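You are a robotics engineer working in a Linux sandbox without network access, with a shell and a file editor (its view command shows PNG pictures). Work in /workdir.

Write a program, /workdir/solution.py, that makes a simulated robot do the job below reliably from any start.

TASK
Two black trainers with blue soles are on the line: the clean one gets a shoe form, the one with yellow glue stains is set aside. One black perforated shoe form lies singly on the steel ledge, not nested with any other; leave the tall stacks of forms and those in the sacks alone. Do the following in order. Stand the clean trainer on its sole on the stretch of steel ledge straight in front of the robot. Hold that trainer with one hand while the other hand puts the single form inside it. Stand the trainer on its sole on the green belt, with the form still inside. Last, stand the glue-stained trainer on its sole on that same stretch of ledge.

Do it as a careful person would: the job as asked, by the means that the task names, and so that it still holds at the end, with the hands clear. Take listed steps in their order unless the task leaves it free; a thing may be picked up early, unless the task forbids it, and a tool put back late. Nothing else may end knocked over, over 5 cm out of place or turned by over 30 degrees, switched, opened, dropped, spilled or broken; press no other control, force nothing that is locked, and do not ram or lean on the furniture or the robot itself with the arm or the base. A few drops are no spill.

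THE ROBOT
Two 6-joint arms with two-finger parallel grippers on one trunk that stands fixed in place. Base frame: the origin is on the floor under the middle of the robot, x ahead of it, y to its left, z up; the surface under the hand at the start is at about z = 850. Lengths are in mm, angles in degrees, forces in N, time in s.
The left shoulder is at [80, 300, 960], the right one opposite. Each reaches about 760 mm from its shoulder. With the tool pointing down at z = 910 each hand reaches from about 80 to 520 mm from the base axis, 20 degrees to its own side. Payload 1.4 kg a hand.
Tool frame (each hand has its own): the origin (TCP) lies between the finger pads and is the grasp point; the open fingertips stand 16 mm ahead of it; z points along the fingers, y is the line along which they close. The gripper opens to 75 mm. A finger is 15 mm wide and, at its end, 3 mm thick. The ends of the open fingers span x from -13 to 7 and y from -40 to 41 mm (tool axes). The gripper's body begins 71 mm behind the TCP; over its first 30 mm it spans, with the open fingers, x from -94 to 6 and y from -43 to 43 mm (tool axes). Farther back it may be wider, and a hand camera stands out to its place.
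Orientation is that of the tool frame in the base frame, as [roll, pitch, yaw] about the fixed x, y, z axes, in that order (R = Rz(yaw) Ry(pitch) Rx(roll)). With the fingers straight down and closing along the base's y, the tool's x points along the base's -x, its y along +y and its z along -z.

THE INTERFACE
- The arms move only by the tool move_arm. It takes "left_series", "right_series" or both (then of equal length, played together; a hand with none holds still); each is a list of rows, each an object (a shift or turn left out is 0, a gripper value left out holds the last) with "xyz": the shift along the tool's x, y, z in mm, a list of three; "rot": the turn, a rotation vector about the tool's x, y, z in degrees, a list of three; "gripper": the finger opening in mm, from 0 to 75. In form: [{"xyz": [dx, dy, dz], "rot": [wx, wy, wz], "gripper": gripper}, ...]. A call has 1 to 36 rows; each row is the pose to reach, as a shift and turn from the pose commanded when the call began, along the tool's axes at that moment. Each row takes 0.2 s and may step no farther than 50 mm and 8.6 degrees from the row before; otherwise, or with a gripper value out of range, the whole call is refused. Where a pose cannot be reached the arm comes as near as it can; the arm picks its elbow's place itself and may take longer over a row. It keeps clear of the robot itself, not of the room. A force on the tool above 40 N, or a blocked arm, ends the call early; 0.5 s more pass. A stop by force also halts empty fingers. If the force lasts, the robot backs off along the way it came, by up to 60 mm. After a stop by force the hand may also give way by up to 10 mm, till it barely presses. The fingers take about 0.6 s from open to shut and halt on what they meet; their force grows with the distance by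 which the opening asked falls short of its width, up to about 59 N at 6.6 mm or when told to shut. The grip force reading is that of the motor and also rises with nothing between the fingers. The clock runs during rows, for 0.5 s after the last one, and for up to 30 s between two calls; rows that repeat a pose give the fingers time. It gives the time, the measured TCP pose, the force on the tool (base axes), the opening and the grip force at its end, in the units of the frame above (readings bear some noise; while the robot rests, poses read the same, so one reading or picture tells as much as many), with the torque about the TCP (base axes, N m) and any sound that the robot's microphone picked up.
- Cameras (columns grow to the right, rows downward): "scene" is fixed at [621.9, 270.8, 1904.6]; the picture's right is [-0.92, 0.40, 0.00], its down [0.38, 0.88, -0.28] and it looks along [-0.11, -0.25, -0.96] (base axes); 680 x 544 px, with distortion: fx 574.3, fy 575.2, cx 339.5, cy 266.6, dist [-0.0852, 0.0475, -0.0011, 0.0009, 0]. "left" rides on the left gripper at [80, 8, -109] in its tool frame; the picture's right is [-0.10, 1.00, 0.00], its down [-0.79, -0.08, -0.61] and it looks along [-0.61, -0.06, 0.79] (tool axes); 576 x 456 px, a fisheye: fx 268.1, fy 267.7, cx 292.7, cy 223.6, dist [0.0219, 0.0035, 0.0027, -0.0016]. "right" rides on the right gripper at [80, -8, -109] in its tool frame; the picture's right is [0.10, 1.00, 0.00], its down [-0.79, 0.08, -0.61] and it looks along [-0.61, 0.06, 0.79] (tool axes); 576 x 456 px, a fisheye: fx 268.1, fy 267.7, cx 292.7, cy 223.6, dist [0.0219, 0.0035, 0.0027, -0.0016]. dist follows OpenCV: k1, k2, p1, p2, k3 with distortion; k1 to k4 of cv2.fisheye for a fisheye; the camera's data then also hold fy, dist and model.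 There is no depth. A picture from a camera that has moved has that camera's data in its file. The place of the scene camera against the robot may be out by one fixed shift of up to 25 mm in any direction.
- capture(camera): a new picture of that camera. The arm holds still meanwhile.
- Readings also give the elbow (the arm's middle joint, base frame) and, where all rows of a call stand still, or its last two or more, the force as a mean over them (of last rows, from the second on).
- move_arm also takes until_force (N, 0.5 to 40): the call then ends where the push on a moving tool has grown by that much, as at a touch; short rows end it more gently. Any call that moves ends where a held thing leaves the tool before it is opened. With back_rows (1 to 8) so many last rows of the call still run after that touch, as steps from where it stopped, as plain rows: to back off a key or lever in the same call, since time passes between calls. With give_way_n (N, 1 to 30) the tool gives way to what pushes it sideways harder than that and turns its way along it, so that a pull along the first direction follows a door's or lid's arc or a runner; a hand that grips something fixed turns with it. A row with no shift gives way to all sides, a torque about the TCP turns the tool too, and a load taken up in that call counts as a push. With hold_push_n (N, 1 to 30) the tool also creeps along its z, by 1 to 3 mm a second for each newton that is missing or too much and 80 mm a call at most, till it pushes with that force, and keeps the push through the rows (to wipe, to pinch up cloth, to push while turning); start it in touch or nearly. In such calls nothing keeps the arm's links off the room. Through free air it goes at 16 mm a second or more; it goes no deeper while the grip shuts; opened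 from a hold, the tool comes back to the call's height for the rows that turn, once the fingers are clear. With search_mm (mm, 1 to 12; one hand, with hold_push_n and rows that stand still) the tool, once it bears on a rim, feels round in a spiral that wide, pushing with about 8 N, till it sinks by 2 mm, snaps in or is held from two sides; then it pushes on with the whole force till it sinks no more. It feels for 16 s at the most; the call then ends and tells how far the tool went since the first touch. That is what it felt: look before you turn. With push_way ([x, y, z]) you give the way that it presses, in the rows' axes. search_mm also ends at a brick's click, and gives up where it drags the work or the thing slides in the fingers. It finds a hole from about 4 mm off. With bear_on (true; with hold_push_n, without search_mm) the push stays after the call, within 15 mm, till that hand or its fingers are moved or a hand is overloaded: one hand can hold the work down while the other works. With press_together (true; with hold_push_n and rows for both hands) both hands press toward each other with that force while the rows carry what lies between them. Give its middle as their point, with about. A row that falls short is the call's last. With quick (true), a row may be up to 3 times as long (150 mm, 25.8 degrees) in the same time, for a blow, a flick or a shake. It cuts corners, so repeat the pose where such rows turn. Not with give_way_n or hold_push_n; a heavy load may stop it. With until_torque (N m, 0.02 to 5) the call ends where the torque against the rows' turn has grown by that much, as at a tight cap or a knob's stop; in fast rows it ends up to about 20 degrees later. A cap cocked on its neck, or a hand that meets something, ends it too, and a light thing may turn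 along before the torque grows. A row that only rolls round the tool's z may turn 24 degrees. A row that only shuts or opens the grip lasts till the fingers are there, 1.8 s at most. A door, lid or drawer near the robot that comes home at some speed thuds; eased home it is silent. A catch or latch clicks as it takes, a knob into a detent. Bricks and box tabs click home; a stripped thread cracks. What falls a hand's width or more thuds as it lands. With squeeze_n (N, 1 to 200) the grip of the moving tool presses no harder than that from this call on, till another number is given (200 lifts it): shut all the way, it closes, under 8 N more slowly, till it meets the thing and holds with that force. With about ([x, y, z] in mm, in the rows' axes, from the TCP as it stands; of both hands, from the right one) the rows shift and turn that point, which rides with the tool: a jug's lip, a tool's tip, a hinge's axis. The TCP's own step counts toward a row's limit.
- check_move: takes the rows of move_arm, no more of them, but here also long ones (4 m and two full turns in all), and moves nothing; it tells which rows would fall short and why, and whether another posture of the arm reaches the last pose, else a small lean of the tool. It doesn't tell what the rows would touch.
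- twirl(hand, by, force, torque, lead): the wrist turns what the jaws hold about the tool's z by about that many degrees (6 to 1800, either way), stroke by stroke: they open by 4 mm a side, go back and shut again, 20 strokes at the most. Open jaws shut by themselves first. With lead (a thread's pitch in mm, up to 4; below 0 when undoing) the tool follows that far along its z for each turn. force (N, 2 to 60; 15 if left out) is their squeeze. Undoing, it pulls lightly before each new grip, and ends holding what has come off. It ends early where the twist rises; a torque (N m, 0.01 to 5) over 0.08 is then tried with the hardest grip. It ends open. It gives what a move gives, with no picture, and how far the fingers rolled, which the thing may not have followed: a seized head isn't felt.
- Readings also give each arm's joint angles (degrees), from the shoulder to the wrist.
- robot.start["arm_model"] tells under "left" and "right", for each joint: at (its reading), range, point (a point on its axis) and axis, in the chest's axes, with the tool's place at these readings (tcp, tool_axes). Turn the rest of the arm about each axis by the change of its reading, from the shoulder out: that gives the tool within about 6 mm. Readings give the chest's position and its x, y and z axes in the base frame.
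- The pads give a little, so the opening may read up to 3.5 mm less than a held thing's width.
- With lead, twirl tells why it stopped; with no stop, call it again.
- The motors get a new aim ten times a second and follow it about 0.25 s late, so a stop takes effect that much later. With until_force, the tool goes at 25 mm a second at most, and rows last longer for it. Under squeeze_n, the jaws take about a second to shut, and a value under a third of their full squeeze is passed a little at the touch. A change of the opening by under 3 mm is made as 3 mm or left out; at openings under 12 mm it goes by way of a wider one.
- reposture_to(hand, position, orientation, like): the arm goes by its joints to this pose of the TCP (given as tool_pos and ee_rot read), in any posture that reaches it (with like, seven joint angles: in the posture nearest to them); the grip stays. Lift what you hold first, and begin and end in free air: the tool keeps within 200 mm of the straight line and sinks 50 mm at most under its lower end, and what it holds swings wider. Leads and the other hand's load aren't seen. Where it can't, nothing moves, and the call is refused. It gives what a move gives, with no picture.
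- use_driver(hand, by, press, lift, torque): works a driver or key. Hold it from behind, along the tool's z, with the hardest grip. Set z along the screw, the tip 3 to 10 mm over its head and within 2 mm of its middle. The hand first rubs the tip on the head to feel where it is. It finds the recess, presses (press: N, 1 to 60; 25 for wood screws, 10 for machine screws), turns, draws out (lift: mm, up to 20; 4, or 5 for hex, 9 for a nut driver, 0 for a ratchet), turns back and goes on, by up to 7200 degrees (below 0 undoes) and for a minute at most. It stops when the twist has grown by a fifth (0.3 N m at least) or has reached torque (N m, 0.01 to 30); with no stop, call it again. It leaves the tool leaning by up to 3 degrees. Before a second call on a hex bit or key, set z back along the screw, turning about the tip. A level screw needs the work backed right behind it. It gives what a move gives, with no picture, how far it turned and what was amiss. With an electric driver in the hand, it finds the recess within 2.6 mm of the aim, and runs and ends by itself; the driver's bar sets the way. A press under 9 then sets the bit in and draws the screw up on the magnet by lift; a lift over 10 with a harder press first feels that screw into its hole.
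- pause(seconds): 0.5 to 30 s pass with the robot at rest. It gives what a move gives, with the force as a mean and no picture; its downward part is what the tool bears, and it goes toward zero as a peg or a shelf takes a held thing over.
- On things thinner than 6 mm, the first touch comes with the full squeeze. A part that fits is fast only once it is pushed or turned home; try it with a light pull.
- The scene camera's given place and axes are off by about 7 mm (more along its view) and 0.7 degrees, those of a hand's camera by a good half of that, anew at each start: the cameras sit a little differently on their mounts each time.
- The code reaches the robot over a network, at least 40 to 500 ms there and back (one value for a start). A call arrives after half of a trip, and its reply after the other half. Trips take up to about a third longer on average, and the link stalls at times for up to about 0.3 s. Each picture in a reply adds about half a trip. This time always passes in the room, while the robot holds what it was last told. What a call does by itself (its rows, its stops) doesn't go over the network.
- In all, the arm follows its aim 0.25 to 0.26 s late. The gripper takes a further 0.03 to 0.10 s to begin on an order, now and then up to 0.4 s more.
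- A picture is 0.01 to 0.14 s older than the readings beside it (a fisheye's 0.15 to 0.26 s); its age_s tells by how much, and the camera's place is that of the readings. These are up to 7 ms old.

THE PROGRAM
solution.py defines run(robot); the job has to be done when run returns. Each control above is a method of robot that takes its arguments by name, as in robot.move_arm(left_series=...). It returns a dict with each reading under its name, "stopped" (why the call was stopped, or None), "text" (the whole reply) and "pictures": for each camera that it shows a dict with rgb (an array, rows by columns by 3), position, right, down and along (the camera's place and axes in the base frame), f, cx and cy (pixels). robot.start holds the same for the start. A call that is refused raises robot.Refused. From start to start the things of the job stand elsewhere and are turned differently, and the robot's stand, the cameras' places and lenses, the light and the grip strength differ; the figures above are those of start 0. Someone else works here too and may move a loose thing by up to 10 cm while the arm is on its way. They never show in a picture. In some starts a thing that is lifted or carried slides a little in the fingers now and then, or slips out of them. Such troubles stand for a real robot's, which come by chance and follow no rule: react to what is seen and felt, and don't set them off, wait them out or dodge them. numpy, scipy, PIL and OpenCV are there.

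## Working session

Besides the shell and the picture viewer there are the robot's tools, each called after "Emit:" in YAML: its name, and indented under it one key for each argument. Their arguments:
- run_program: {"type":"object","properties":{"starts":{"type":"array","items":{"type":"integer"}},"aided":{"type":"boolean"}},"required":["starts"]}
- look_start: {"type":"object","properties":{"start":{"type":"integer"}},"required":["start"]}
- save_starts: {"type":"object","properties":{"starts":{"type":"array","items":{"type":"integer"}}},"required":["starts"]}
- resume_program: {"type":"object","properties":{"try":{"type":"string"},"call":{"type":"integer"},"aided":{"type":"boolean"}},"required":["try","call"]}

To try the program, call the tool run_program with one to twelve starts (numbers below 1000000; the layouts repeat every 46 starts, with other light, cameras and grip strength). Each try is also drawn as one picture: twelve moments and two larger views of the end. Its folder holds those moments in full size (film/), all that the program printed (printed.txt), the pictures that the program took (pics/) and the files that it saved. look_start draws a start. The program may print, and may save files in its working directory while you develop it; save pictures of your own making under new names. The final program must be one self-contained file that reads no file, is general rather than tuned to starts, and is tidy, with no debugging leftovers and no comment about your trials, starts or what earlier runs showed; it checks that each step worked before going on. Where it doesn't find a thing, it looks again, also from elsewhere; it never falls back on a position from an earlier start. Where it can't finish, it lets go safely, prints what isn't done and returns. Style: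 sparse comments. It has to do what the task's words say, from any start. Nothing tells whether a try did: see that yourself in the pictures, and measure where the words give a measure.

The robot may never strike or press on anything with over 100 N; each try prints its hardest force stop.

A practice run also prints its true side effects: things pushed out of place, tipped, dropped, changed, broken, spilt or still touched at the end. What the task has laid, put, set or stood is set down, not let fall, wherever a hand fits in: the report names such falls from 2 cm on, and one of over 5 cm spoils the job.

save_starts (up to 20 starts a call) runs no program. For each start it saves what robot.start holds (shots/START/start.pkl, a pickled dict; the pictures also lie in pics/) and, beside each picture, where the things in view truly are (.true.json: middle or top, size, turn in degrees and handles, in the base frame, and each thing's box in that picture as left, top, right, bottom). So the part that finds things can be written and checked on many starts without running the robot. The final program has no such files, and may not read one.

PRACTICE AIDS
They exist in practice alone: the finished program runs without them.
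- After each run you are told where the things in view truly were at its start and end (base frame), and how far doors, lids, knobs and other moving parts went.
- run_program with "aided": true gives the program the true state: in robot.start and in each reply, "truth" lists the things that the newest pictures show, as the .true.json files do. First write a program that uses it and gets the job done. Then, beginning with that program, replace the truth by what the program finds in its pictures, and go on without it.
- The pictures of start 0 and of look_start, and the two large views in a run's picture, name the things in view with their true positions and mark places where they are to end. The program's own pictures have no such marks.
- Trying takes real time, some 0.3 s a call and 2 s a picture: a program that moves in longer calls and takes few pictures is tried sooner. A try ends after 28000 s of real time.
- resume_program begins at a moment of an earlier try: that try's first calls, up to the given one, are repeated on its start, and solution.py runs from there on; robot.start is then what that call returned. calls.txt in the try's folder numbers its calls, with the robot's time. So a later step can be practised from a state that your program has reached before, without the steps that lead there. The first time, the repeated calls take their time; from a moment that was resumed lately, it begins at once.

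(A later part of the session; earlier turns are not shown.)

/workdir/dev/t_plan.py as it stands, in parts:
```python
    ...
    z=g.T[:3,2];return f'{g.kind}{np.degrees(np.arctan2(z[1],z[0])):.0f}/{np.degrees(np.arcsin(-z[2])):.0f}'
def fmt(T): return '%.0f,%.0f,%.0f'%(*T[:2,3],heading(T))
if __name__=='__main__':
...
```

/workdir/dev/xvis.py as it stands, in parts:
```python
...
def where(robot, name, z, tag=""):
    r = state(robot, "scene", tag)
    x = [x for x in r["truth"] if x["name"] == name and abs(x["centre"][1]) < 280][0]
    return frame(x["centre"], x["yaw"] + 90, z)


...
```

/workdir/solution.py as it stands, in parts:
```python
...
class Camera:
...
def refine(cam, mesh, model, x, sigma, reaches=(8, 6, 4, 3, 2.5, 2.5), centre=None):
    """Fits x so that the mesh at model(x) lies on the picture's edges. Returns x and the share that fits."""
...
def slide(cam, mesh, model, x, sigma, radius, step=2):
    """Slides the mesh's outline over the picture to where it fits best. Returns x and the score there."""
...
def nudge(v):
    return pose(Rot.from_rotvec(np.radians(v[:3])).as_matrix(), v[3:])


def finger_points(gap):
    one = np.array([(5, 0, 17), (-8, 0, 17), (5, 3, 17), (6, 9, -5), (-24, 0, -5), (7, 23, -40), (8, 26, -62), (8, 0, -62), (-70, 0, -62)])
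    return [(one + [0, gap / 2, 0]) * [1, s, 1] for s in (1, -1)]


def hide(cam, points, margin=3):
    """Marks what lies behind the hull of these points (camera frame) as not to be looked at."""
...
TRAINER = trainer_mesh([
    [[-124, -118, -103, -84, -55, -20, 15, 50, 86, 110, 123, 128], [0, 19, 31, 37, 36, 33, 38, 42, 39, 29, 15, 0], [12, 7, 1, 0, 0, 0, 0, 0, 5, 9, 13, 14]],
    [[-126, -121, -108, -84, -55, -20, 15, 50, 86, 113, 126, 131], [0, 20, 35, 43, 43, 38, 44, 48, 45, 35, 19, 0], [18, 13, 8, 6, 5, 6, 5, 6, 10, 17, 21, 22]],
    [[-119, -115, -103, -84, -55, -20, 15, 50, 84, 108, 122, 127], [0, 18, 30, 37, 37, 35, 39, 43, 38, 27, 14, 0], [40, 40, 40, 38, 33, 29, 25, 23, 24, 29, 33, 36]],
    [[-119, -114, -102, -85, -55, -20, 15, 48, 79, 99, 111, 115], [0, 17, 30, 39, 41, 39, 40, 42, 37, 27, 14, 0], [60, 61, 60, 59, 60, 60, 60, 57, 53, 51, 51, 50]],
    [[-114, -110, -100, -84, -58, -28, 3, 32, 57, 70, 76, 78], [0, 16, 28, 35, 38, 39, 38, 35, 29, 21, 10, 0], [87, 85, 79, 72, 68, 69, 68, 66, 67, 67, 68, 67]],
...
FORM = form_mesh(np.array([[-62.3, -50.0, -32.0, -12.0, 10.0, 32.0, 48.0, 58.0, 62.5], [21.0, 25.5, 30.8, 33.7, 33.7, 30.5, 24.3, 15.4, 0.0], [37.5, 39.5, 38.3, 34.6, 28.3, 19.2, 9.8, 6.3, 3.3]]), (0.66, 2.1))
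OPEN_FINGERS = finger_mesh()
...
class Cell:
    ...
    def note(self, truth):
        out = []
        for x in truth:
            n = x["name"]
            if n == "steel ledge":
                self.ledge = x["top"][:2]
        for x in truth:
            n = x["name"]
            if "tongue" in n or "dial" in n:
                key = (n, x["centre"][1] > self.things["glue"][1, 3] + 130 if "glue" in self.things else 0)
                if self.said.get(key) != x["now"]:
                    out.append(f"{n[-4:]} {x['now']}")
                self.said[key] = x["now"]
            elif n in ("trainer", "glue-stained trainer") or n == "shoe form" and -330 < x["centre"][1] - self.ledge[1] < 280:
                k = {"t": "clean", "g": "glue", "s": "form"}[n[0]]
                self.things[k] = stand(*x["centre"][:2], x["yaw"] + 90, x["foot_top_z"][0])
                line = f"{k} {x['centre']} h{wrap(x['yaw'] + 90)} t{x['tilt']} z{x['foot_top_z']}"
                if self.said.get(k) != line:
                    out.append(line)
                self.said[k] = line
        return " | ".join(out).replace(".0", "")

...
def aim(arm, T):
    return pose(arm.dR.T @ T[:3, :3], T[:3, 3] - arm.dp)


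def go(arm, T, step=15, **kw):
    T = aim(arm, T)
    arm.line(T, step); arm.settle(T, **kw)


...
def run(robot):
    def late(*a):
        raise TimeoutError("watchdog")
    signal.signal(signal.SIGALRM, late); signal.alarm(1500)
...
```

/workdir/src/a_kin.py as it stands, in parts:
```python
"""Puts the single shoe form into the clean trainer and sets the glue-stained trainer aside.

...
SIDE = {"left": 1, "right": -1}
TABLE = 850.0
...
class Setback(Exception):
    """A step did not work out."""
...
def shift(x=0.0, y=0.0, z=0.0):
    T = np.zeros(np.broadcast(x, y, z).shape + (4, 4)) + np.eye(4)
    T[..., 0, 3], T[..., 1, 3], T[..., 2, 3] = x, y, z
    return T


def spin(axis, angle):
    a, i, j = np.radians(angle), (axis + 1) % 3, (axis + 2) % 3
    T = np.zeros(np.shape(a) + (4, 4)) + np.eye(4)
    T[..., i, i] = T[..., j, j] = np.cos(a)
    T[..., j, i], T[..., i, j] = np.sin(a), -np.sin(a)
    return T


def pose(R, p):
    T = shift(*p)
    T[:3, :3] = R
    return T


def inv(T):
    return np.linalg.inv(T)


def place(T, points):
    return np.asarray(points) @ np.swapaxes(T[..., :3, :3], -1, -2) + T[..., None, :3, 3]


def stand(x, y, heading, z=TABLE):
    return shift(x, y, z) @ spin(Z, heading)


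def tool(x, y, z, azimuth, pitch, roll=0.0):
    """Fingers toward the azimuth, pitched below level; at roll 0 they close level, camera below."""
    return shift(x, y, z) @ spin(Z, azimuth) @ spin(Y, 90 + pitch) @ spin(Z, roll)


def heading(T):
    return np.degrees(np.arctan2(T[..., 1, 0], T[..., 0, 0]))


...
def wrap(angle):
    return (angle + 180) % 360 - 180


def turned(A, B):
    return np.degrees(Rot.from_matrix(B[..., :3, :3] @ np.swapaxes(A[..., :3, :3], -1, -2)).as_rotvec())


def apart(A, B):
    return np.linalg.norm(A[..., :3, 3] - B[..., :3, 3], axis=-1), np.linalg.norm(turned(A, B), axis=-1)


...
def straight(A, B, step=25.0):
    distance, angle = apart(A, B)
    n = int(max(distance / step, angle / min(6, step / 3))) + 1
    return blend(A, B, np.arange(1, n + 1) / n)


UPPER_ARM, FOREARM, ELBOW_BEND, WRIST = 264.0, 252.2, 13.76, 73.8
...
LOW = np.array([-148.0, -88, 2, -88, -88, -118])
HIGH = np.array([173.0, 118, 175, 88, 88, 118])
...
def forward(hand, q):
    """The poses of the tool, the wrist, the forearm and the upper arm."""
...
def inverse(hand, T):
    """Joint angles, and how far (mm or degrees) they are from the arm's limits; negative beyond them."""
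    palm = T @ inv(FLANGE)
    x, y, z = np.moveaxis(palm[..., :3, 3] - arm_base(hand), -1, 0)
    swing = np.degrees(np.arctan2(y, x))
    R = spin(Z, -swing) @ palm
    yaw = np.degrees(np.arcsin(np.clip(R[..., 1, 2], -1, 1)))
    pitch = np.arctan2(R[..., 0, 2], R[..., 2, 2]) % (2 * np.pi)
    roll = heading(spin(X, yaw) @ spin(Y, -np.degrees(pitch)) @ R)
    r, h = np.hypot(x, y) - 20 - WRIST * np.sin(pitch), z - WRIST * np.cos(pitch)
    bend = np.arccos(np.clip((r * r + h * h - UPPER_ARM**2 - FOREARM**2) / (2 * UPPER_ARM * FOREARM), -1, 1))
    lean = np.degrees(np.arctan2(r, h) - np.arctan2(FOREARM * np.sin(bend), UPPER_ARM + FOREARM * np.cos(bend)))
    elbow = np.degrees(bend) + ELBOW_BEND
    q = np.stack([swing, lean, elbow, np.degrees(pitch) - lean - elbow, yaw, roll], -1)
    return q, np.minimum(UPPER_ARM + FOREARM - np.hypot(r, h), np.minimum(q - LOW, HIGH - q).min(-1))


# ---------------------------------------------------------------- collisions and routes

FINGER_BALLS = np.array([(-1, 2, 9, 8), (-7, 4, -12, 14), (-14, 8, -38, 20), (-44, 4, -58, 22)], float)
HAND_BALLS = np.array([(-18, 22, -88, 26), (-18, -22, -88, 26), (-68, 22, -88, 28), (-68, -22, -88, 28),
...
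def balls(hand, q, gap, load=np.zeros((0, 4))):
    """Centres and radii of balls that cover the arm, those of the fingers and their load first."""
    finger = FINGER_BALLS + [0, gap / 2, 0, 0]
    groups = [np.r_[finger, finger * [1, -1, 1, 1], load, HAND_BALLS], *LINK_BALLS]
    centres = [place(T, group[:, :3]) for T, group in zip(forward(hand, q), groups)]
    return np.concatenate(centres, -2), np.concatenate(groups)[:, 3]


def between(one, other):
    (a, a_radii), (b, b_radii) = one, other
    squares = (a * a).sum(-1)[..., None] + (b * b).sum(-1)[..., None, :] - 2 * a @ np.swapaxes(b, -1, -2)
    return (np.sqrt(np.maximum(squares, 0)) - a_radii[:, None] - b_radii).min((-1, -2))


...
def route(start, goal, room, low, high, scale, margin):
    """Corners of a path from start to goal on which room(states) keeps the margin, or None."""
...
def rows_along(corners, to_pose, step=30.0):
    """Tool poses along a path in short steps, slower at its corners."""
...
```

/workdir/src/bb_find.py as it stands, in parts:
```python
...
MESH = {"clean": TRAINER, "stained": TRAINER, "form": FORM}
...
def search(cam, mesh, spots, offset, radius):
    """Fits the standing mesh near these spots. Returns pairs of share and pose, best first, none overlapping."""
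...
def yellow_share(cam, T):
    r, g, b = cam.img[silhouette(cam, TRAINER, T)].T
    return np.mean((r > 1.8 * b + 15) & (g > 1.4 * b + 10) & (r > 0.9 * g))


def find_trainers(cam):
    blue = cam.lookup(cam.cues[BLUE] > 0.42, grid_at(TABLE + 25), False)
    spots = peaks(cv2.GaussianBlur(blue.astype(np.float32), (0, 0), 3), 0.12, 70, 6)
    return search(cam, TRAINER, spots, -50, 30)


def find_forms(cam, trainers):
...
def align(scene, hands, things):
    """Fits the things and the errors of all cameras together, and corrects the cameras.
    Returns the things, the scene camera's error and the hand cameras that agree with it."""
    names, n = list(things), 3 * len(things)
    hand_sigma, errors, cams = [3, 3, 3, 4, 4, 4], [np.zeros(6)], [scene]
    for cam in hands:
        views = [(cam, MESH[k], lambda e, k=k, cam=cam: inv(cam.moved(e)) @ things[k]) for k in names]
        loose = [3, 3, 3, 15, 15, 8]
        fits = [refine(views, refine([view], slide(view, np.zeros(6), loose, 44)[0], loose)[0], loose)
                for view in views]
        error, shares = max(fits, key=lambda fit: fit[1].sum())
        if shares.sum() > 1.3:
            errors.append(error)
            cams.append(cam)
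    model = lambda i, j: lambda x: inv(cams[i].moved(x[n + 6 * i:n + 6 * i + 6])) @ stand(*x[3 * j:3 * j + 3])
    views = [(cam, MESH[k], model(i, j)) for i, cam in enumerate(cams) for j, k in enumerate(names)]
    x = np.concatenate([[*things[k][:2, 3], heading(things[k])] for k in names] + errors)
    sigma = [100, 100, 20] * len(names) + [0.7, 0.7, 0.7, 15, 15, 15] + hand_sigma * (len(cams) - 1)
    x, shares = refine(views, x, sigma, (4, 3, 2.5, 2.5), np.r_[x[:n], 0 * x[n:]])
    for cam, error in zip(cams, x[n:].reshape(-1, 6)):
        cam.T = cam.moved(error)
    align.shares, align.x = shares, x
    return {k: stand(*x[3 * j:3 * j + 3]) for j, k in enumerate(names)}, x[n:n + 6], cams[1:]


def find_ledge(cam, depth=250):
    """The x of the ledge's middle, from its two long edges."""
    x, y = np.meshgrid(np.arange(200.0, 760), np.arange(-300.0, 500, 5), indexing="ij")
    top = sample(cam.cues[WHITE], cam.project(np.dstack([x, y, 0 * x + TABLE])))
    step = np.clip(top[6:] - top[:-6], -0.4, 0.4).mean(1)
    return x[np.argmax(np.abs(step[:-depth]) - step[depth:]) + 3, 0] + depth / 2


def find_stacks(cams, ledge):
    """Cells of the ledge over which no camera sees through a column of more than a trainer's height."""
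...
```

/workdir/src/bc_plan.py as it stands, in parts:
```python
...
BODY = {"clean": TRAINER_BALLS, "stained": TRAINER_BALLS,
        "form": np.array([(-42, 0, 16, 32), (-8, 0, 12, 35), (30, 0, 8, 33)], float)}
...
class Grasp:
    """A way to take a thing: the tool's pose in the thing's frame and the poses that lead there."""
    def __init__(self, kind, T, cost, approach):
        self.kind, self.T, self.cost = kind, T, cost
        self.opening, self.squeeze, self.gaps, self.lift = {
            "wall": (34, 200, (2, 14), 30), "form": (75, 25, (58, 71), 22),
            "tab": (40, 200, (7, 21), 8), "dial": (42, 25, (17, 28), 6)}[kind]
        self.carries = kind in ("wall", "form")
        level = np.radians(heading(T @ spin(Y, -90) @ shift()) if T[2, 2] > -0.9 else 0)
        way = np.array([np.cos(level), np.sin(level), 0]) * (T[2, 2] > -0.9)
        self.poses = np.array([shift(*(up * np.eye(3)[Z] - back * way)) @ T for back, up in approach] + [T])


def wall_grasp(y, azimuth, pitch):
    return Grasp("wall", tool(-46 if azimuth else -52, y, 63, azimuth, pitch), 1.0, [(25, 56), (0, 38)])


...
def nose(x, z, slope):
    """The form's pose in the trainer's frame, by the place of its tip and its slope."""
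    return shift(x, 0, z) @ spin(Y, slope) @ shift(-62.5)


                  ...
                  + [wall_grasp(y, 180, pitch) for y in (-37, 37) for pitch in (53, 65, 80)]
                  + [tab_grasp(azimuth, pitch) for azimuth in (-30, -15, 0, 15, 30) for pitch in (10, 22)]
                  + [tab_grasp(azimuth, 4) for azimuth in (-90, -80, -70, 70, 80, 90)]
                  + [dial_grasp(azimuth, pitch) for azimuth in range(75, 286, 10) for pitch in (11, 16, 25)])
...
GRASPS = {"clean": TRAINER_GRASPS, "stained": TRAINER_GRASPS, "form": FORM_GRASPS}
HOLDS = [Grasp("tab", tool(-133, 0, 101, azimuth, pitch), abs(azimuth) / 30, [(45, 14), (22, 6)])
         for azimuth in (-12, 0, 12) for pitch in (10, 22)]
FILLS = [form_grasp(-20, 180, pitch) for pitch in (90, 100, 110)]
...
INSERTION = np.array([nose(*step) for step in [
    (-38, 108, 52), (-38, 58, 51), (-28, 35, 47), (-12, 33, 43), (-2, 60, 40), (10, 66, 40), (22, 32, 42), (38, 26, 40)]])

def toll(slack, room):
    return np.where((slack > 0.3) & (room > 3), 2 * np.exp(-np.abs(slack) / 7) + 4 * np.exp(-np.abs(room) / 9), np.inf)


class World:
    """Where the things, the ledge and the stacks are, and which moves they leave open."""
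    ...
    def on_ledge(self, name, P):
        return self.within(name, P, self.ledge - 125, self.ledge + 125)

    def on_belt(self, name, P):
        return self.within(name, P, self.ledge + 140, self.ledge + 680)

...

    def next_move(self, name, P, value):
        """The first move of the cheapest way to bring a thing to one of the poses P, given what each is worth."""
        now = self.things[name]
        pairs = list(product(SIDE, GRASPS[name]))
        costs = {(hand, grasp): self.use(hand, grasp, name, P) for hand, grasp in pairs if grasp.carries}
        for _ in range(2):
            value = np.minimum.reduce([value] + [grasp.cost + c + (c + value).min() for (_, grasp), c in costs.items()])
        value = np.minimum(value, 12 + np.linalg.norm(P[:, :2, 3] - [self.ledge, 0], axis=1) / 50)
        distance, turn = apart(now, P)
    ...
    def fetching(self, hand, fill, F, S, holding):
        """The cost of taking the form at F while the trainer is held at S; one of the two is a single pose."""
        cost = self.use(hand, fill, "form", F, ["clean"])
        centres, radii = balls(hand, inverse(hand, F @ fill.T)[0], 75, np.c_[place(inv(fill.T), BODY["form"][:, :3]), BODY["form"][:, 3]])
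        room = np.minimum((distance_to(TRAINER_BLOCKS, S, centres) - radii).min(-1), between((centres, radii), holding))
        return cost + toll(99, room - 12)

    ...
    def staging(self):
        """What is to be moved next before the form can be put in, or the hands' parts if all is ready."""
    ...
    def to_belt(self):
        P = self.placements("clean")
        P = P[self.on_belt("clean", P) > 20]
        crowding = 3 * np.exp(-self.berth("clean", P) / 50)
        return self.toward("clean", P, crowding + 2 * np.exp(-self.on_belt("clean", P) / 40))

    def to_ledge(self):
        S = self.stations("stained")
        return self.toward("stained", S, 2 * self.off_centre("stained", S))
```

```bash
cd /workdir
python - <<'E'
s=open('/workdir/src/a_kin.py').read()
s=s.replace("(2 * UPPER_ARM * FOREARM), -1, 1))","(2 * UPPER_ARM * FOREARM), -1, 0.997))")
s=s.replace('''

# ---------------------------------------------------------------- collisions''','''

def attainable(hand, T):
    return forward(hand, np.clip(inverse(hand, T)[0], LOW + 0.5, HIGH - 0.5))[0]


# ---------------------------------------------------------------- collisions''')
open('/workdir/src/a_kin.py','w').write(s)
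s=open('/workdir/src/bc_plan.py').read()
s=s.replace('''        level = np.radians(heading(T @ spin(Y, -90) @ shift()) if T[2, 2] > -0.9 else 0)
        way = np.array([np.cos(level), np.sin(level), 0]) * (T[2, 2] > -0.9)
        self.poses = np.array([shift(*(up * np.eye(3)[Z] - back * way)) @ T for back, up in approach] + [T])
''','''        self.poses = np.array([shift(*-back * T[:2, 2], up) @ T for back, up in approach] + [T])
''')
s=s.replace("[(25, 56), (0, 38)]","[(35, 56), (0, 38)]")
s=s.replace("for azimuth in (-30, -15, 0, 15, 30) for pitch in (10, 22)]","for azimuth in (-15, 0, 15) for pitch in (10, 22)]").replace("(-90, -80, -70, 70, 80, 90)","(-90, -78, 78, 90)")
s=s.replace('''HOLDS = [Grasp("tab", tool(-133, 0, 101, azimuth, pitch), abs(azimuth) / 30, [(45, 14), (22, 6)])
         for azimuth in (-12, 0, 12) for pitch in (10, 22)]''','''HOLDS = [Grasp("tab", tool(-133, 0, 101, 0, pitch), 0, [(45, 14), (22, 6)]) for pitch in (10, 17, 24)]''')
s=s.replace('''np.c_[place(inv(fill.T), BODY["form"][:, :3]), BODY["form"][:, 3]])''','''load("form", fill.T))''')
s=s.replace('''def toll(''','''def load(name, G):
    return np.c_[place(inv(G), BODY[name][:, :3]), BODY[name][:, 3]]


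def toll(''')
s=s.replace("on_belt(\"clean\", P) > 20]","on_belt(\"clean\", P) > 12]")
open('/workdir/src/bc_plan.py','w').write(s)
E
cat > src/c_arm.py <<'E'


# ---------------------------------------------------------------- arms

HOME = np.array([0, -45, 125, 60, 0, 0.0])
NO_LOAD = np.zeros((0, 4))


class Arm:
    def __init__(self, cell, hand):
        self.cell, self.hand = cell, hand
        self.aim = self.at()
        side = SIDE[hand]
        right, along = np.array([-0.097 * side, 0.995, -0.001]), np.array([-0.609, -0.060 * side, 0.791])
        axes = Rot.from_matrix(np.c_[right, np.cross(along, right), along]).as_matrix()
        self.mount = self.given_mount = pose(axes, [80, 7.9 * side, -109.4])
        self.mount_share = 0.0
        self.error = np.zeros(4)  # how the tool is really turned and raised against its readings
        self.load = NO_LOAD
        self.working = None  # the name of the thing that the fingers are at, and the grasp

    def calibrate(self, picture):
        """Finds where the hand's camera really sits from how it sees the open fingers."""
        sigma = [0.4, 0.4, 0.4, 3, 3, 4]
        view = Camera(picture), OPEN_FINGERS, lambda x: inv(self.given_mount @ nudge(x))
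        x, (share,) = refine([view], slide(view, np.zeros(6), sigma, 18)[0], sigma, centre=np.zeros(6))
        if share > max(self.mount_share, 0.6):
            self.mount, self.mount_share = self.given_mount @ nudge(x), share

    def camera(self, calibrate=False):
        """A new picture with the tool's pose, and with the hand itself masked."""
        self.cell.reading = self.cell.robot.pause(seconds=0.5)
        picture = self.cell.robot.capture(camera=self.hand)["pictures"][self.hand]
        if calibrate:
            self.calibrate(picture)
        cam = Camera(picture)
        cam.tool = cam.T @ inv(self.given_mount)
        cam.T, cam.pivot = cam.tool @ self.mount, cam.tool[:3, 3]
        for points in finger_points(self.gap()):
            hide(cam, place(inv(self.mount), points), 4)
        cam.blind[305:, 150:440] = 1
        return cam

    def at(self):
        read = self.cell.reading
        R = Rot.from_euler("xyz", read[self.hand + "_ee_rot"], degrees=True).as_matrix()
        return pose(R, read[self.hand + "_tool_pos"])

    def here(self):
        """The commanded orientation at the measured place."""
        return pose(self.aim[:3, :3], self.at()[:3, 3])

    def gap(self):
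        return self.cell.reading[self.hand + "_finger_gap"]

    def other(self):
        return next(arm for arm in self.cell.arms.values() if arm is not self)

    def joints(self):
        return inverse(self.hand, self.aim)[0]

    def corrected(self, T):
        """What the readings have to show for the tool to be at T."""
        return pose(nudge([*-self.error[:3], 0, 0, 0])[:3, :3] @ T[:3, :3], T[:3, 3] - [0, 0, self.error[3]])

    def play(self, path, opening=None, **options):
        """Moves through the poses, or as near to them as the joints go."""
        grip = {} if opening is None else {"gripper": float(opening)}
        path = attainable(self.hand, np.array(path))
        for part in np.array_split(path, (len(path) - 1) // 36 + 1):
            rows = [{"xyz": D[:3, 3].tolist(), "rot": turned(np.eye(4), D).tolist(), **grip}
                    for D in inv(self.aim) @ part]
            reply = self.cell.reading = self.cell.robot.move_arm(**{self.hand + "_series": rows}, **options)
            if reply["stopped"] or "out of reach" in reply["text"]:
                self.jump(attainable(self.hand, self.at()))
                raise Setback(f"the {self.hand} arm stopped: {reply['stopped'] or 'out of reach'}")
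            self.aim = part[-1]

    def line(self, T, step=20.0, opening=None):
        self.play(straight(self.aim, T, step), opening)

    def grip(self, opening, squeeze=200):
        self.play([self.aim], opening, squeeze_n=squeeze)

    def jump(self, T):
        """A short move by the joints, after which the commanded pose is exactly known."""
        turn = Rot.from_matrix(T[:3, :3]).as_euler("xyz", degrees=True)
        self.aim = self.at()
        self.cell.reading = self.cell.robot.reposture_to(
            hand=self.hand, position=T[:3, 3].tolist(), orientation=turn.tolist())
        self.aim = self.at() if self.cell.reading["stopped"] else T

    def sweep(self, corners, opening=None, step=30):
        self.play(rows_along([self.joints(), *corners], lambda q: forward(self.hand, q)[0], step), opening)

    def goto(self, T, opening=None, skip=()):
        """Moves through free air to T."""
        other, gap = self.other(), max(self.gap(), opening or 0)
        beside = balls(other.hand, other.joints(), other.gap(), other.load)

        def room(q):
            own = centres, radii = balls(self.hand, q, gap, self.load)
            above = (centres[..., 2] - TABLE - radii).min(-1)
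            return np.minimum.reduce([self.cell.world.room(own, skip), between(own, beside), above + 10])

        low, scale = np.maximum(LOW + 4, [-100, -60, 20, -90, -90, -120]), np.array([7, 6, 5, 3.5, 2.5, 1.5])
        for margin in 32, 18, 8:
            corners = route(self.joints(), inverse(self.hand, T)[0], room, low, HIGH - 4, scale, margin)
            if corners:
                return self.sweep(corners[1:], opening, 24 if len(self.load) else 32)
        raise Setback(f"no free way for the {self.hand} arm")

    def lead(self, most):
        return np.clip(self.aim[:3, 3] - self.at()[:3, 3], [-12, -12, -most], [12, 12, 40])

    def reach(self, T, step=12.0, tolerance=2.0, tries=3, axes=(1, 1, 1), most=12):
        """Leads the soft joints on until the readings show the tool at T. Returns what is left of the way."""
        for _ in range(tries):
            lead = self.lead(most)
            self.line(shift(*lead) @ T, step)
            miss = T[:3, 3] - self.at()[:3, 3]
            if np.linalg.norm(miss * axes) < tolerance:
                break
            T = shift(*np.where(axes, 0, -miss)) @ T
        return miss

    def follow(self, path):
        """Moves through the poses, making up for the arm's sag on the way."""
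        for part in np.array_split(np.array(path), (len(path) - 1) // 9 + 1):
            before = self.aim[:3, 3] - getattr(self, "last", self.at())[:3, 3]
            lead = self.lead(5) * [0, 0, 1]
            way = [self.aim, *(shift(*lead) @ part)]
            self.play(np.concatenate([straight(a, b, 45) for a, b in zip(way, way[1:])]))
E
cat > src/d_job.py <<'E'


# ---------------------------------------------------------------- the job

class Cell:
    def __init__(self, robot):
        self.robot, self.reading = robot, robot.start
        self.arms = {hand: Arm(self, hand) for hand in SIDE}
        self.world, self.scene_error = None, np.zeros(6)

    def scene(self):
        cam = Camera(self.robot.capture(camera="scene")["pictures"]["scene"])
        cam.T = cam.moved(self.scene_error)
        return cam

    def find(self, cams, known, names):
        """Looks for the named things with one camera after the other."""
        found, trainers = {}, []
        for cam in cams:
            for score, T in find_trainers(cam, [known[k] for k in known if k != "form"]):
                if score > 0.75 and len(trainers) < 2 and all(apart(T, other)[0] > 85 for other, _ in trainers):
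                    trainers.append((T, yellow_share(cam, T)))
            if "form" in names and "form" not in found:
                found.update(("form", T) for score, T in find_forms(cam, [T for T, _ in trainers])[:1] if score > 1.32)
            if len(trainers) == 2:
                def fit(order):
                    moved = sum(apart(known[k], T)[0] for k, (T, _) in zip(MESH, order) if k in known)
                    return 100 * (order[1][1] - order[0][1]) - moved / 200
                found.update((k, T) for k, (T, _) in zip(MESH, max(trainers, trainers[::-1], key=fit)))
            if len(found) == len(names):
                return found
        raise Setback("did not find: " + ", ".join(k for k in names if k not in found))

    def survey(self):
        """Looks over the workplace with all three cameras and builds the world from it."""
        for arm in self.arms.values():
            if arm.hand in self.robot.start["pictures"] and arm.gap() > 74:
                arm.calibrate(self.robot.start["pictures"][arm.hand])
            q = arm.joints()
            arm.jump(forward(arm.hand, q + [0, -12, 8, 0, 0, 0])[0])
            arm.sweep([[q[0], -35, 110, 62, 0, 0], [-20 * SIDE[arm.hand], -30, 88, 82, 0, 0]], 75)
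        hands = [arm.camera(calibrate=True) for arm in self.arms.values()]
        for arm in self.arms.values():
            arm.sweep([HOME])
        scene = self.scene()
        things = self.find([scene, *hands], {}, MESH)
        things, self.scene_error, hands = align(scene, hands, things)
        ledge = find_ledge(scene)
        self.world = World(things, ledge, find_stacks([scene, *hands], ledge))

    def home(self):
        for arm in self.arms.values():
            if np.abs(arm.joints() - HOME).max() > 2:
                arm.goto(forward(arm.hand, HOME)[0])

    def review(self):
        self.home()
        self.world.things = self.find([self.scene()], self.world.things, list(self.world.things))

    def look(self, arm, name, radius=24, held=None):
        """Finds the thing anew with the hand's camera, and with it the error of the arm's readings."""
        cam, S = arm.camera(), self.world.things[name]
        if held is not None:
            hide(cam, place(inv(held @ arm.mount), FORM.points[::5]), 5)
        model = lambda x: inv(cam.moved([*x[:3], 0, 0, x[3]])) @ shift(x[4], x[5]) @ S @ spin(Z, x[6])
        view, x = (cam, MESH[name], model), np.r_[arm.error, 0, 0, 0]
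        sigma = np.array([3, 3, 3, 6, 12, 12, 2.5]) * (1 if radius > 30 else 0.5)
        starts = [x, slide(view, x, sigma, radius)[0], slide(view, x, sigma * [4, 4, 4, 1, 1, 1, 1], radius)[0]]
        x, (share,) = max((refine([view], start, sigma, centre=x) for start in starts), key=lambda fit: fit[1][0])
        self.seen = cam, model(x), share, x
        if share < (0.6 if name == "form" else 0.35):
            raise Setback(f"the {name} is not where it was")
        arm.error = x[:4]
        self.world.things[name] = shift(x[4], x[5]) @ S @ spin(Z, x[6])

    def take(self, arm, name, grasp):
        things = self.world.things
        arm.error = np.zeros(4)
        arm.goto(things[name] @ grasp.poses[0], grasp.opening)
        self.look(arm, name, 48)
        arm.working = name, grasp
        for _ in range(2):
            arm.reach(arm.corrected(things[name] @ grasp.poses[1]), tolerance=3)
            self.look(arm, name)
            if apart(arm.corrected(things[name] @ grasp.poses[1]), arm.at())[0] < 6:
                break
        for _ in range(2):
            T = arm.corrected(things[name] @ grasp.T)
            if grasp.kind == "form":
                arm.reach(shift(z=-3) @ T, 8, axes=(1, 1, 0), tries=2)
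            else:
                arm.reach(T, 8)
            self.look(arm, name)
            if apart(arm.corrected(things[name] @ grasp.T), arm.at())[0] < 4.5:
                break
        arm.grip(0, grasp.squeeze)
        arm.grip(0, grasp.squeeze)
        self.check_hold(arm)

    def check_hold(self, arm):
        name, grasp = arm.working
        if not grasp.gaps[0] < arm.gap() < grasp.gaps[1]:
            raise Setback(f"the {arm.hand} hand has no hold on the {name}")

    def let_go(self, arm):
        _, grasp = arm.working
        arm.grip(grasp.opening)
        S = arm.here() @ inv(grasp.T)
        arm.reach(S @ grasp.poses[1], 10, 6, 2)
        arm.reach(S @ grasp.poses[0], 16, tries=1)
        arm.working, arm.load = None, NO_LOAD

    def move(self, name, hand, grasp, goal):
        """Carries or drags a thing to the goal, lets go of it and looks where it stands."""
        arm, world = self.arms[hand], self.world
        self.take(arm, name, grasp)
        start, taken = world.things[name], arm.here()
        G = inv(start) @ taken
        path = world.way(hand, name, G, start, goal, (grasp.lift * grasp.carries, grasp.lift))
        if not path:
            raise Setback(f"no free way for the {name}")
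        try:
            if grasp.carries:
                arm.reach(shift(z=grasp.lift) @ taken, 12, 7, axes=(0, 0, 1))
                self.check_hold(arm)
            arm.follow(path)
            self.check_hold(arm)
            arm.reach(path[-1], tolerance=5, tries=2)
        finally:
            P = arm.here() @ inv(G)
            world.things[name] = stand(*P[:2, 3], heading(P))
            arm.reach(shift(z=-2) @ world.things[name] @ G, 8, 3, axes=(0, 0, 1), most=6)
        self.let_go(arm)
        self.review()

    def put_in(self, hand, fill, hold):
        arm, things = self.arms[hand], self.world.things
        holder = arm.other()
        self.take(holder, "clean", hold)
        self.take(arm, "form", fill)
        H = inv(things["form"]) @ arm.here()
        arm.reach(shift(z=40) @ arm.here(), 12, tries=1)
        self.check_hold(arm)
        H = self.in_hand(arm, fill.T)
        arm.load = load("form", H)
        arm.error = np.zeros(4)
        arm.goto(things["clean"] @ nose(10, 125, 40) @ H, skip=["form"])
        self.look(arm, "clean", 48, H)
        for i, step in enumerate(INSERTION):
            arm.reach(arm.corrected(things["clean"] @ step @ H), 8, 2.5, 3 if i < 3 else 2, most=8)
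            self.check_hold(arm)
            if i < 2:
                self.look(arm, "clean", held=H)
            self.dev(f"step {i}", arm)
        arm.grip(75)
        self.dev("open", arm)
        arm.reach(shift(z=25) @ arm.here() @ shift(z=-30), tries=1)
        self.dev("back", arm)
        arm.working, arm.load = None, NO_LOAD
        del things["form"]
        self.let_go(holder)
        self.review()

    def in_hand(self, arm, H):
        """The tool's pose in the frame of the form that it holds."""
        sigma = [2, 6, 4, 6, 1.5, 5]
        view = arm.camera(), FORM, lambda x: inv(H @ arm.mount) @ nudge(x)
        x, (share,) = refine([view], slide(view, np.zeros(6), sigma, 30)[0], sigma, centre=np.zeros(6))
        self.seen = view[0], view[2](x), share, x
        if share < 0.6:
            raise Setback("the form does not sit well in the hand")
        return inv(nudge(x)) @ H

    def fill_clean(self):
        for _ in range(10):
            name, plan = self.world.staging()
            if name is None:
                return self.put_in(*plan)
            self.move(name, *plan)
        raise Setback("could not bring the trainer and the form together")

    def clean_to_belt(self):
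        for _ in range(5):
            if self.world.on_belt("clean", self.world.things["clean"]) > 5:
                return
            self.move("clean", *self.world.to_belt())
        raise Setback("the trainer is not on the belt")

    def stained_to_ledge(self):
        for _ in range(6):
            if self.world.on_ledge("stained", self.world.things["stained"]) > 0:
                return
            self.move("stained", *self.world.to_ledge())
        raise Setback("the stained trainer is not on the ledge")

    def recover(self):
        for arm in self.arms.values():
            if arm.working:
                self.let_go(arm)
        if self.world:
            self.review()


def run(robot):
    cell = Cell(robot)
    steps = [(cell.survey, "find the trainers and the form"),
             (cell.fill_clean, "stand the clean trainer on the ledge and put the form in"),
             (cell.clean_to_belt, "stand the clean trainer on the belt"),
             (cell.stained_to_ledge, "stand the stained trainer on the ledge")]
    done, setbacks, shaken = 0, 0, False
    while done < len(steps) and setbacks < 4:
        try:
            if shaken:
                cell.recover()
                shaken = False
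            steps[done][0]()
            done += 1
        except (Setback, robot.Refused) as trouble:
            print("Setback:", trouble)
            setbacks, shaken = setbacks + 1, True
    for _, words in steps[done:]:
        print("Not done:", words)
E
python - <<'E'
s=open('/workdir/src/c_arm.py').read()
s=s.replace('''            before = self.aim[:3, 3] - getattr(self, "last", self.at())[:3, 3]
''','')
open('/workdir/src/c_arm.py','w').write(s)
s=open('/workdir/src/bb_find.py').read()
s=s.replace("def find_trainers(cam):","def find_trainers(cam, expected=()):").replace("return search(cam, TRAINER, spots, -50, 30)","return search(cam, TRAINER, spots + [(T @ shift(-50))[:2, 3] for T in expected], -50, 30)")
s=s.replace("[3, 3, 3, 4, 4, 4]","[3, 3, 3, 7, 7, 7]")
open('/workdir/src/bb_find.py','w').write(s)
E
cat > dev/hooks.py <<'E'


# ======== dev hooks (not in the final file)
import pickle, signal, time, traceback, functools
np.set_printoptions(precision=1, suppress=True, linewidth=200)
LOG, OUT, STATE = [], [], {"said": {}, "true": {}, "calls": 0}


def say(*a):
    OUT.append("%4.0f %3d " % (STATE.get("t", 0), STATE["calls"]) + " ".join(map(str, a)))


def fmt(T):
    return "%.0f,%.0f,%.0f" % (*T[:2, 3], heading(T))


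def desc(g):
    z = g.T[:3, 2]
    return f"{g.kind}{np.degrees(np.arctan2(z[1], z[0])):.0f}/{np.degrees(np.arcsin(-z[2])):.0f}"


def note(truth):
    out, true, said = [], STATE["true"], STATE["said"]
    for x in truth:
        if x["name"] == "steel ledge":
            STATE["ledge"] = x["top"][:2]
    yl = STATE.get("ledge", [0, 0])[1]
    for x in truth:
        n = x["name"]
        if n in ("trainer", "glue-stained trainer") or n == "shoe form" and -350 < x["centre"][1] - yl < 310:
            k = {"t": "clean", "g": "stained", "s": "form"}[n[0]]
            true[k] = stand(*x["centre"][:2], x["yaw"] + 90, x["foot_top_z"][0])
            c = x["centre"]
            if k == "form" and "clean" in true and apart(true[k], true["clean"])[0] < 170:
                c = ["in", *np.round(place(inv(true["clean"]), [c])[0])]
            line = f"{k} {' '.join(map(str, c))} h{wrap(x['yaw'] + 90)} t{x['tilt']} z{x['foot_top_z'][0]}"
            if said.get(k) != line:
                out.append(line)
            said[k] = line
    for x in truth:
        n = x["name"]
        if "tongue" in n or "dial" in n:
            k = min((k for k in true if k != "form"), key=lambda k: np.linalg.norm(true[k][:2, 3] - x["centre"][:2]), default="?")
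            if said.get((n, k)) is not None and abs(said[n, k] - x["now"]) > 1.5 or (n, k) not in said:
                out.append(f"{k[0]}.{n[-4:]} {x['now']}")
                said[n, k] = x["now"]
    if out:
        say("    TRUE", " | ".join(out).replace(".0", ""))


class Proxy:
    def __init__(self, robot):
        self.robot, self.start, self.Refused = robot, robot.start, robot.Refused

    def __getattr__(self, name):
        def call(**kw):
            STATE["calls"] += 1
            try:
                r = getattr(self.robot, name)(**kw)
            except self.Refused as e:
                say("REFUSED", name, str(e)[:200])
                raise
            STATE["t"] = r.get("time_s", STATE.get("t", 0))
            if r.get("stopped"):
                say("STOPPED", r["stopped"])
            if name == "capture":
                LOG.append([STATE.get("tag", ""), kw["camera"], dict(r)])
                note(r.get("truth") or [])
            elif "sound" in r and r["sound"]:
                say("SOUND", r["sound"])
            return r
        return call


def hook(cls, name, before=None, after=None):
    inner = getattr(cls, name)

    def outer(self, *a, **kw):
        if before:
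            before(self, *a, **kw)
        result = None
        try:
            result = inner(self, *a, **kw)
            return result
        except Setback as e:
            if not getattr(e, "said", 0):
                e.said = 1
                say("SETBACK", e)
            raise
        finally:
            if after:
                after(self, result, *a, **kw)
    setattr(cls, name, outer)


def errors(self, *a):
    if self.world:
        say("  world", " | ".join(f"{k} {fmt(T)}" for k, T in self.world.things.items()))


def surveyed(self, *a):
    if self.world:
        w = self.world
        say("survey ledge", w.ledge, w.right, w.left, STATE.get("ledge"), (align.shares * 100).astype(int), [round(a.mount_share, 2) for a in self.arms.values()])
        errors(self)
        STATE["stacks"] = (w.to_stacks < 0)


def looked(self, result, arm, name=None, *a, **kw):
    if getattr(self, "seen", None) is None:
        return
    (cam, T, share, x), self.seen = self.seen, None
    name = name if isinstance(name, str) else "form"
    LOG[-1][0] = f"{name} {share:.2f}"
    LOG[-1][2]["fit"] = (name, T, cam.blind)
    G = inv(arm.mount @ T)
    say(f"  look#{len(LOG) - 1} {name} {share:.2f}", x, "tcp", G[:3, 3], "lead", np.round(arm.aim[:3, 3] - arm.at()[:3, 3]))


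def state(arm):
    r, h = arm.cell.reading, arm.hand
    return f"{h[0]} lead {np.round(arm.aim[:3, 3] - arm.at()[:3, 3])} F {np.round(r[h + '_contact_force'])} gap {arm.gap()}"


def dev(self, tag, arm, cams=("scene",)):
    STATE["tag"] = tag
    say("  " + tag, state(arm))
    for cam in cams if "truth" in self.robot.start else ():
        self.robot.capture(camera=cam)
    STATE["tag"] = ""


Cell.dev = lambda self, tag, arm: dev(self, tag, arm, (arm.hand,))
hook(Cell, "survey", after=surveyed)
hook(Cell, "review", after=errors)
hook(Cell, "look", after=looked)
hook(Cell, "in_hand", after=looked)
hook(Cell, "move", before=lambda self, name, hand, g, goal: say("MOVE", name, hand, desc(g), fmt(goal), "%.1f" % self.world.total))
hook(Cell, "put_in", before=lambda self, hand, f, h: say("FILL", hand, desc(f), desc(h)))
hook(Cell, "take", after=lambda self, r, arm, *a: say("  taken", state(arm)))
hook(Cell, "let_go", before=lambda self, arm: dev(self, "letgo", arm, ()))
hook(Arm, "follow", after=lambda self, r, *a: dev(self.cell, "followed", self))
hook(Arm, "goto")
hook(World, "next_move")
real_run = run


def run(robot):
    def late(*a):
        raise TimeoutError("watchdog")
    signal.signal(signal.SIGALRM, late); signal.alarm(1500)
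    t = time.time()
    try:
        note(robot.start.get("truth") or [])
        real_run(Proxy(robot))
    except BaseException:
        say(traceback.format_exc())
        print(traceback.format_exc()[-600:])
    print("real s", round(time.time() - t), "calls", STATE["calls"])
    open("log.txt", "w").write("\n".join(OUT) + "\n")
    pickle.dump(LOG, open("log.pkl", "wb"))
    pickle.dump(STATE, open("state.pkl", "wb"))
E
cat > dev/mk.sh <<'E'
#!/bin/sh
cd /workdir; cat src/*.py $* > solution.py; python -c "import solution"
E
ls src; dev/mk.sh dev/hooks.py
```

```text
a_kin.py
b_vis.py
bb_find.py
bc_plan.py
c_arm.py
d_job.py
```

Emit:
run_program:
  starts: [1,17,42]
  aided: true

```text
start 1: the program ran to its end; ended at 1 s after 1 calls; force stops 0; side effects: none; picture: runs/018_start1/film.png
truly, at the start (base frame, mm): trainer middle [771.0, -31.0, 903.0], turned -93.0 degrees; steel ledge top [430.0, -50.0, 850.0], turned -90.0 degrees; shoe form middle [414.0, -43.0, 869.0], turned -63.0 degrees; green belt top [840.0, 100.0, 848.0], turned -90.0 degrees; glue-stained trainer middle [693.0, -241.0, 903.0], turned -56.0 degrees; shoe form middle [436.0, 296.0, 884.0], turned -78.0 degrees; shoe form middle [436.0, 296.0, 892.0], turned -78.0 degrees; shoe form middle [436.0, 296.0, 877.0], turned -78.0 degrees; shoe form middle [436.0, 296.0, 899.0], turned -78.0 degrees; shoe form middle [436.0, 296.0, 869.0], turned -78.0 degrees; shoe form middle [436.0, 296.0, 906.0], turned -78.0 degrees; shoe form middle [436.0, 296.0, 914.0], turned -78.0 degrees; shoe form middle [436.0, 296.0, 921.0], turned -78.0 degrees; shoe form middle [436.0, 296.0, 929.0], turned -78.0 degrees; shoe form middle [436.0, 296.0, 936.0], turned -78.0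 degrees; shoe form middle [436.0, 296.0, 944.0], turned -78.0 degrees
truly, at the end (base frame, mm): trainer middle [771.0, -31.0, 903.0], turned -93.0 degrees; steel ledge top [430.0, -50.0, 850.0], turned -90.0 degrees; shoe form middle [414.0, -43.0, 869.0], turned -63.0 degrees; green belt top [840.0, 100.0, 848.0], turned -90.0 degrees; glue-stained trainer middle [693.0, -241.0, 903.0], turned -56.0 degrees; shoe form middle [436.0, 296.0, 921.0], turned -78.0 degrees; shoe form middle [436.0, 296.0, 914.0], turned -78.0 degrees; shoe form middle [436.0, 296.0, 929.0], turned -78.0 degrees; shoe form middle [436.0, 296.0, 906.0], turned -78.0 degrees; shoe form middle [436.0, 296.0, 936.0], turned -78.0 degrees; shoe form middle [436.0, 296.0, 899.0], turned -78.0 degrees; shoe form middle [436.0, 296.0, 944.0], turned -78.0 degrees; shoe form middle [436.0, 296.0, 892.0], turned -78.0 degrees; shoe form middle [436.0, 296.0, 951.0], turned -78.0 degrees; shoe form middle [436.0, 296.0, 884.0], turned -78.0 degrees; shoe form middle [436.0, 296.0, 958.0], turned -77.0 degrees
 0], [-20 * SIDE[arm.hand], -30, 88, 82, 0, 0]], 75)
    ~~~~~~~~~^^^^^^^^^^^^^^^^^^^^^^^^^^^^^^^^^^^^^^^^^^^^^^^^^^^^^^^^^^^^^^^^^^^^^^^^^^^^^
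  File "solution.py", line 988, in sweep
    self.play(rows_along([self.joints(), *corners], lambda q: forward(self.hand, q)[0], step), opening)
              ~~~~~~~~~~^^^^^^^^^^^^^^^^^^^^^^^^^^^^^^^^^^^^^^^^^^^^^^^^^^^^^^^^^^^^^^^^^^^^^
  File "solution.py", line 234, in rows_along
    path += list(to_pose(a + np.outer(shares, b - a)))
                                              ~~^~~
TypeError: unsupported operand type(s) for -: 'list' and 'list'

real s 1 calls 1

start 17: the program ran to its end; ended at 1 s after 1 calls; force stops 0; side effects: none; picture: runs/018_start17/film.png
truly, at the start (base frame, mm): trainer middle [744.0, 167.0, 903.0], turned -61.0 degrees; steel ledge top [430.0, 50.0, 850.0], turned -90.0 degrees; shoe form middle [505.0, -12.0, 869.0], turned 1.0 degrees; glue-stained trainer middle [755.0, -152.0, 903.0], turned 12.0 degrees; shoe form middle [436.0, 396.0, 884.0], turned -78.0 degrees; shoe form middle [436.0, 396.0, 892.0], turned -78.0 degrees; shoe form middle [436.0, 396.0, 877.0], turned -78.0 degrees; shoe form middle [436.0, 396.0, 899.0], turned -78.0 degrees; shoe form middle [436.0, 396.0, 869.0], turned -78.0 degrees; shoe form middle [436.0, 396.0, 906.0], turned -78.0 degrees; shoe form middle [436.0, 396.0, 914.0], turned -78.0 degrees; shoe form middle [436.0, 396.0, 921.0], turned -78.0 degrees; shoe form middle [436.0, 396.0, 929.0], turned -78.0 degrees; shoe form middle [436.0, 396.0, 936.0], turned -78.0 degrees; shoe form middle [427.0, -345.0, 884.0], turned -100.0 degrees; shoe form middle [427.0, -345.0, 892.0], turned -100.0 degrees
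truly, at the end (base frame, mm): trainer middle [744.0, 167.0, 903.0], turned -61.0 degrees; steel ledge top [430.0, 50.0, 850.0], turned -90.0 degrees; shoe form middle [505.0, -12.0, 869.0], turned 1.0 degrees; glue-stained trainer middle [755.0, -152.0, 903.0], turned 12.0 degrees; shoe form middle [436.0, 396.0, 936.0], turned -78.0 degrees; shoe form middle [436.0, 396.0, 944.0], turned -78.0 degrees; shoe form middle [436.0, 396.0, 929.0], turned -78.0 degrees; shoe form middle [436.0, 396.0, 951.0], turned -78.0 degrees; shoe form middle [436.0, 396.0, 921.0], turned -78.0 degrees; shoe form middle [436.0, 396.0, 958.0], turned -77.0 degrees; shoe form middle [436.0, 396.0, 914.0], turned -78.0 degrees; shoe form middle [436.0, 396.0, 966.0], turned -77.0 degrees; shoe form middle [436.0, 396.0, 906.0], turned -78.0 degrees; shoe form middle [435.0, 396.0, 973.0], turned -77.0 degrees; shoe form middle [436.0, 396.0, 899.0], turned -78.0 degrees; shoe form middle [435.0, 396.0, 981.0], turned -77.0 degrees
 0], [-20 * SIDE[arm.hand], -30, 88, 82, 0, 0]], 75)
    ~~~~~~~~~^^^^^^^^^^^^^^^^^^^^^^^^^^^^^^^^^^^^^^^^^^^^^^^^^^^^^^^^^^^^^^^^^^^^^^^^^^^^^
  File "solution.py", line 988, in sweep
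    self.play(rows_along([self.joints(), *corners], lambda q: forward(self.hand, q)[0], step), opening)
              ~~~~~~~~~~^^^^^^^^^^^^^^^^^^^^^^^^^^^^^^^^^^^^^^^^^^^^^^^^^^^^^^^^^^^^^^^^^^^^^
  File "solution.py", line 234, in rows_along
    path += list(to_pose(a + np.outer(shares, b - a)))
                                              ~~^~~
TypeError: unsupported operand type(s) for -: 'list' and 'list'

real s 1 calls 1

start 42: the program ran to its end; ended at 1 s after 1 calls; force stops 0; side effects: stack a is still touched; picture: runs/018_start42/film.png
truly, at the start (base frame, mm): trainer middle [752.0, -28.0, 903.0], turned 81.0 degrees; steel ledge top [430.0, -50.0, 850.0], turned -90.0 degrees; shoe form middle [384.0, -12.0, 869.0], turned -38.0 degrees; green belt top [840.0, 100.0, 848.0], turned -90.0 degrees; glue-stained trainer middle [686.0, -197.0, 903.0], turned -85.0 degrees; shoe form middle [436.0, 296.0, 884.0], turned -78.0 degrees; shoe form middle [436.0, 296.0, 892.0], turned -78.0 degrees; shoe form middle [436.0, 296.0, 877.0], turned -78.0 degrees; shoe form middle [436.0, 296.0, 899.0], turned -78.0 degrees; shoe form middle [436.0, 296.0, 869.0], turned -78.0 degrees; shoe form middle [436.0, 296.0, 906.0], turned -78.0 degrees; shoe form middle [436.0, 296.0, 914.0], turned -78.0 degrees; shoe form middle [436.0, 296.0, 921.0], turned -78.0 degrees; shoe form middle [436.0, 296.0, 929.0], turned -78.0 degrees; shoe form middle [436.0, 296.0, 936.0], turned -78.0 degrees; shoe form middle [436.0, 296.0, 944.0], turned -78.0 degrees
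truly, at the end (base frame, mm): trainer middle [752.0, -28.0, 903.0], turned 81.0 degrees; steel ledge top [430.0, -50.0, 850.0], turned -90.0 degrees; shoe form middle [384.0, -12.0, 869.0], turned -38.0 degrees; green belt top [840.0, 100.0, 848.0], turned -90.0 degrees; glue-stained trainer middle [686.0, -197.0, 903.0], turned -85.0 degrees; shoe form middle [436.0, 296.0, 921.0], turned -78.0 degrees; shoe form middle [436.0, 296.0, 914.0], turned -78.0 degrees; shoe form middle [436.0, 296.0, 929.0], turned -78.0 degrees; shoe form middle [436.0, 296.0, 906.0], turned -78.0 degrees; shoe form middle [436.0, 296.0, 936.0], turned -78.0 degrees; shoe form middle [436.0, 296.0, 899.0], turned -78.0 degrees; shoe form middle [436.0, 296.0, 944.0], turned -78.0 degrees; shoe form middle [436.0, 296.0, 892.0], turned -78.0 degrees; shoe form middle [436.0, 296.0, 951.0], turned -78.0 degrees; shoe form middle [436.0, 296.0, 884.0], turned -78.0 degrees; shoe form middle [436.0, 296.0, 959.0], turned -77.0 degrees
 0], [-20 * SIDE[arm.hand], -30, 88, 82, 0, 0]], 75)
    ~~~~~~~~~^^^^^^^^^^^^^^^^^^^^^^^^^^^^^^^^^^^^^^^^^^^^^^^^^^^^^^^^^^^^^^^^^^^^^^^^^^^^^
  File "solution.py", line 988, in sweep
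    self.play(rows_along([self.joints(), *corners], lambda q: forward(self.hand, q)[0], step), opening)
              ~~~~~~~~~~^^^^^^^^^^^^^^^^^^^^^^^^^^^^^^^^^^^^^^^^^^^^^^^^^^^^^^^^^^^^^^^^^^^^^
  File "solution.py", line 234, in rows_along
    path += list(to_pose(a + np.outer(shares, b - a)))
                                              ~~^~~
TypeError: unsupported operand type(s) for -: 'list' and 'list'

real s 6 calls 1
```

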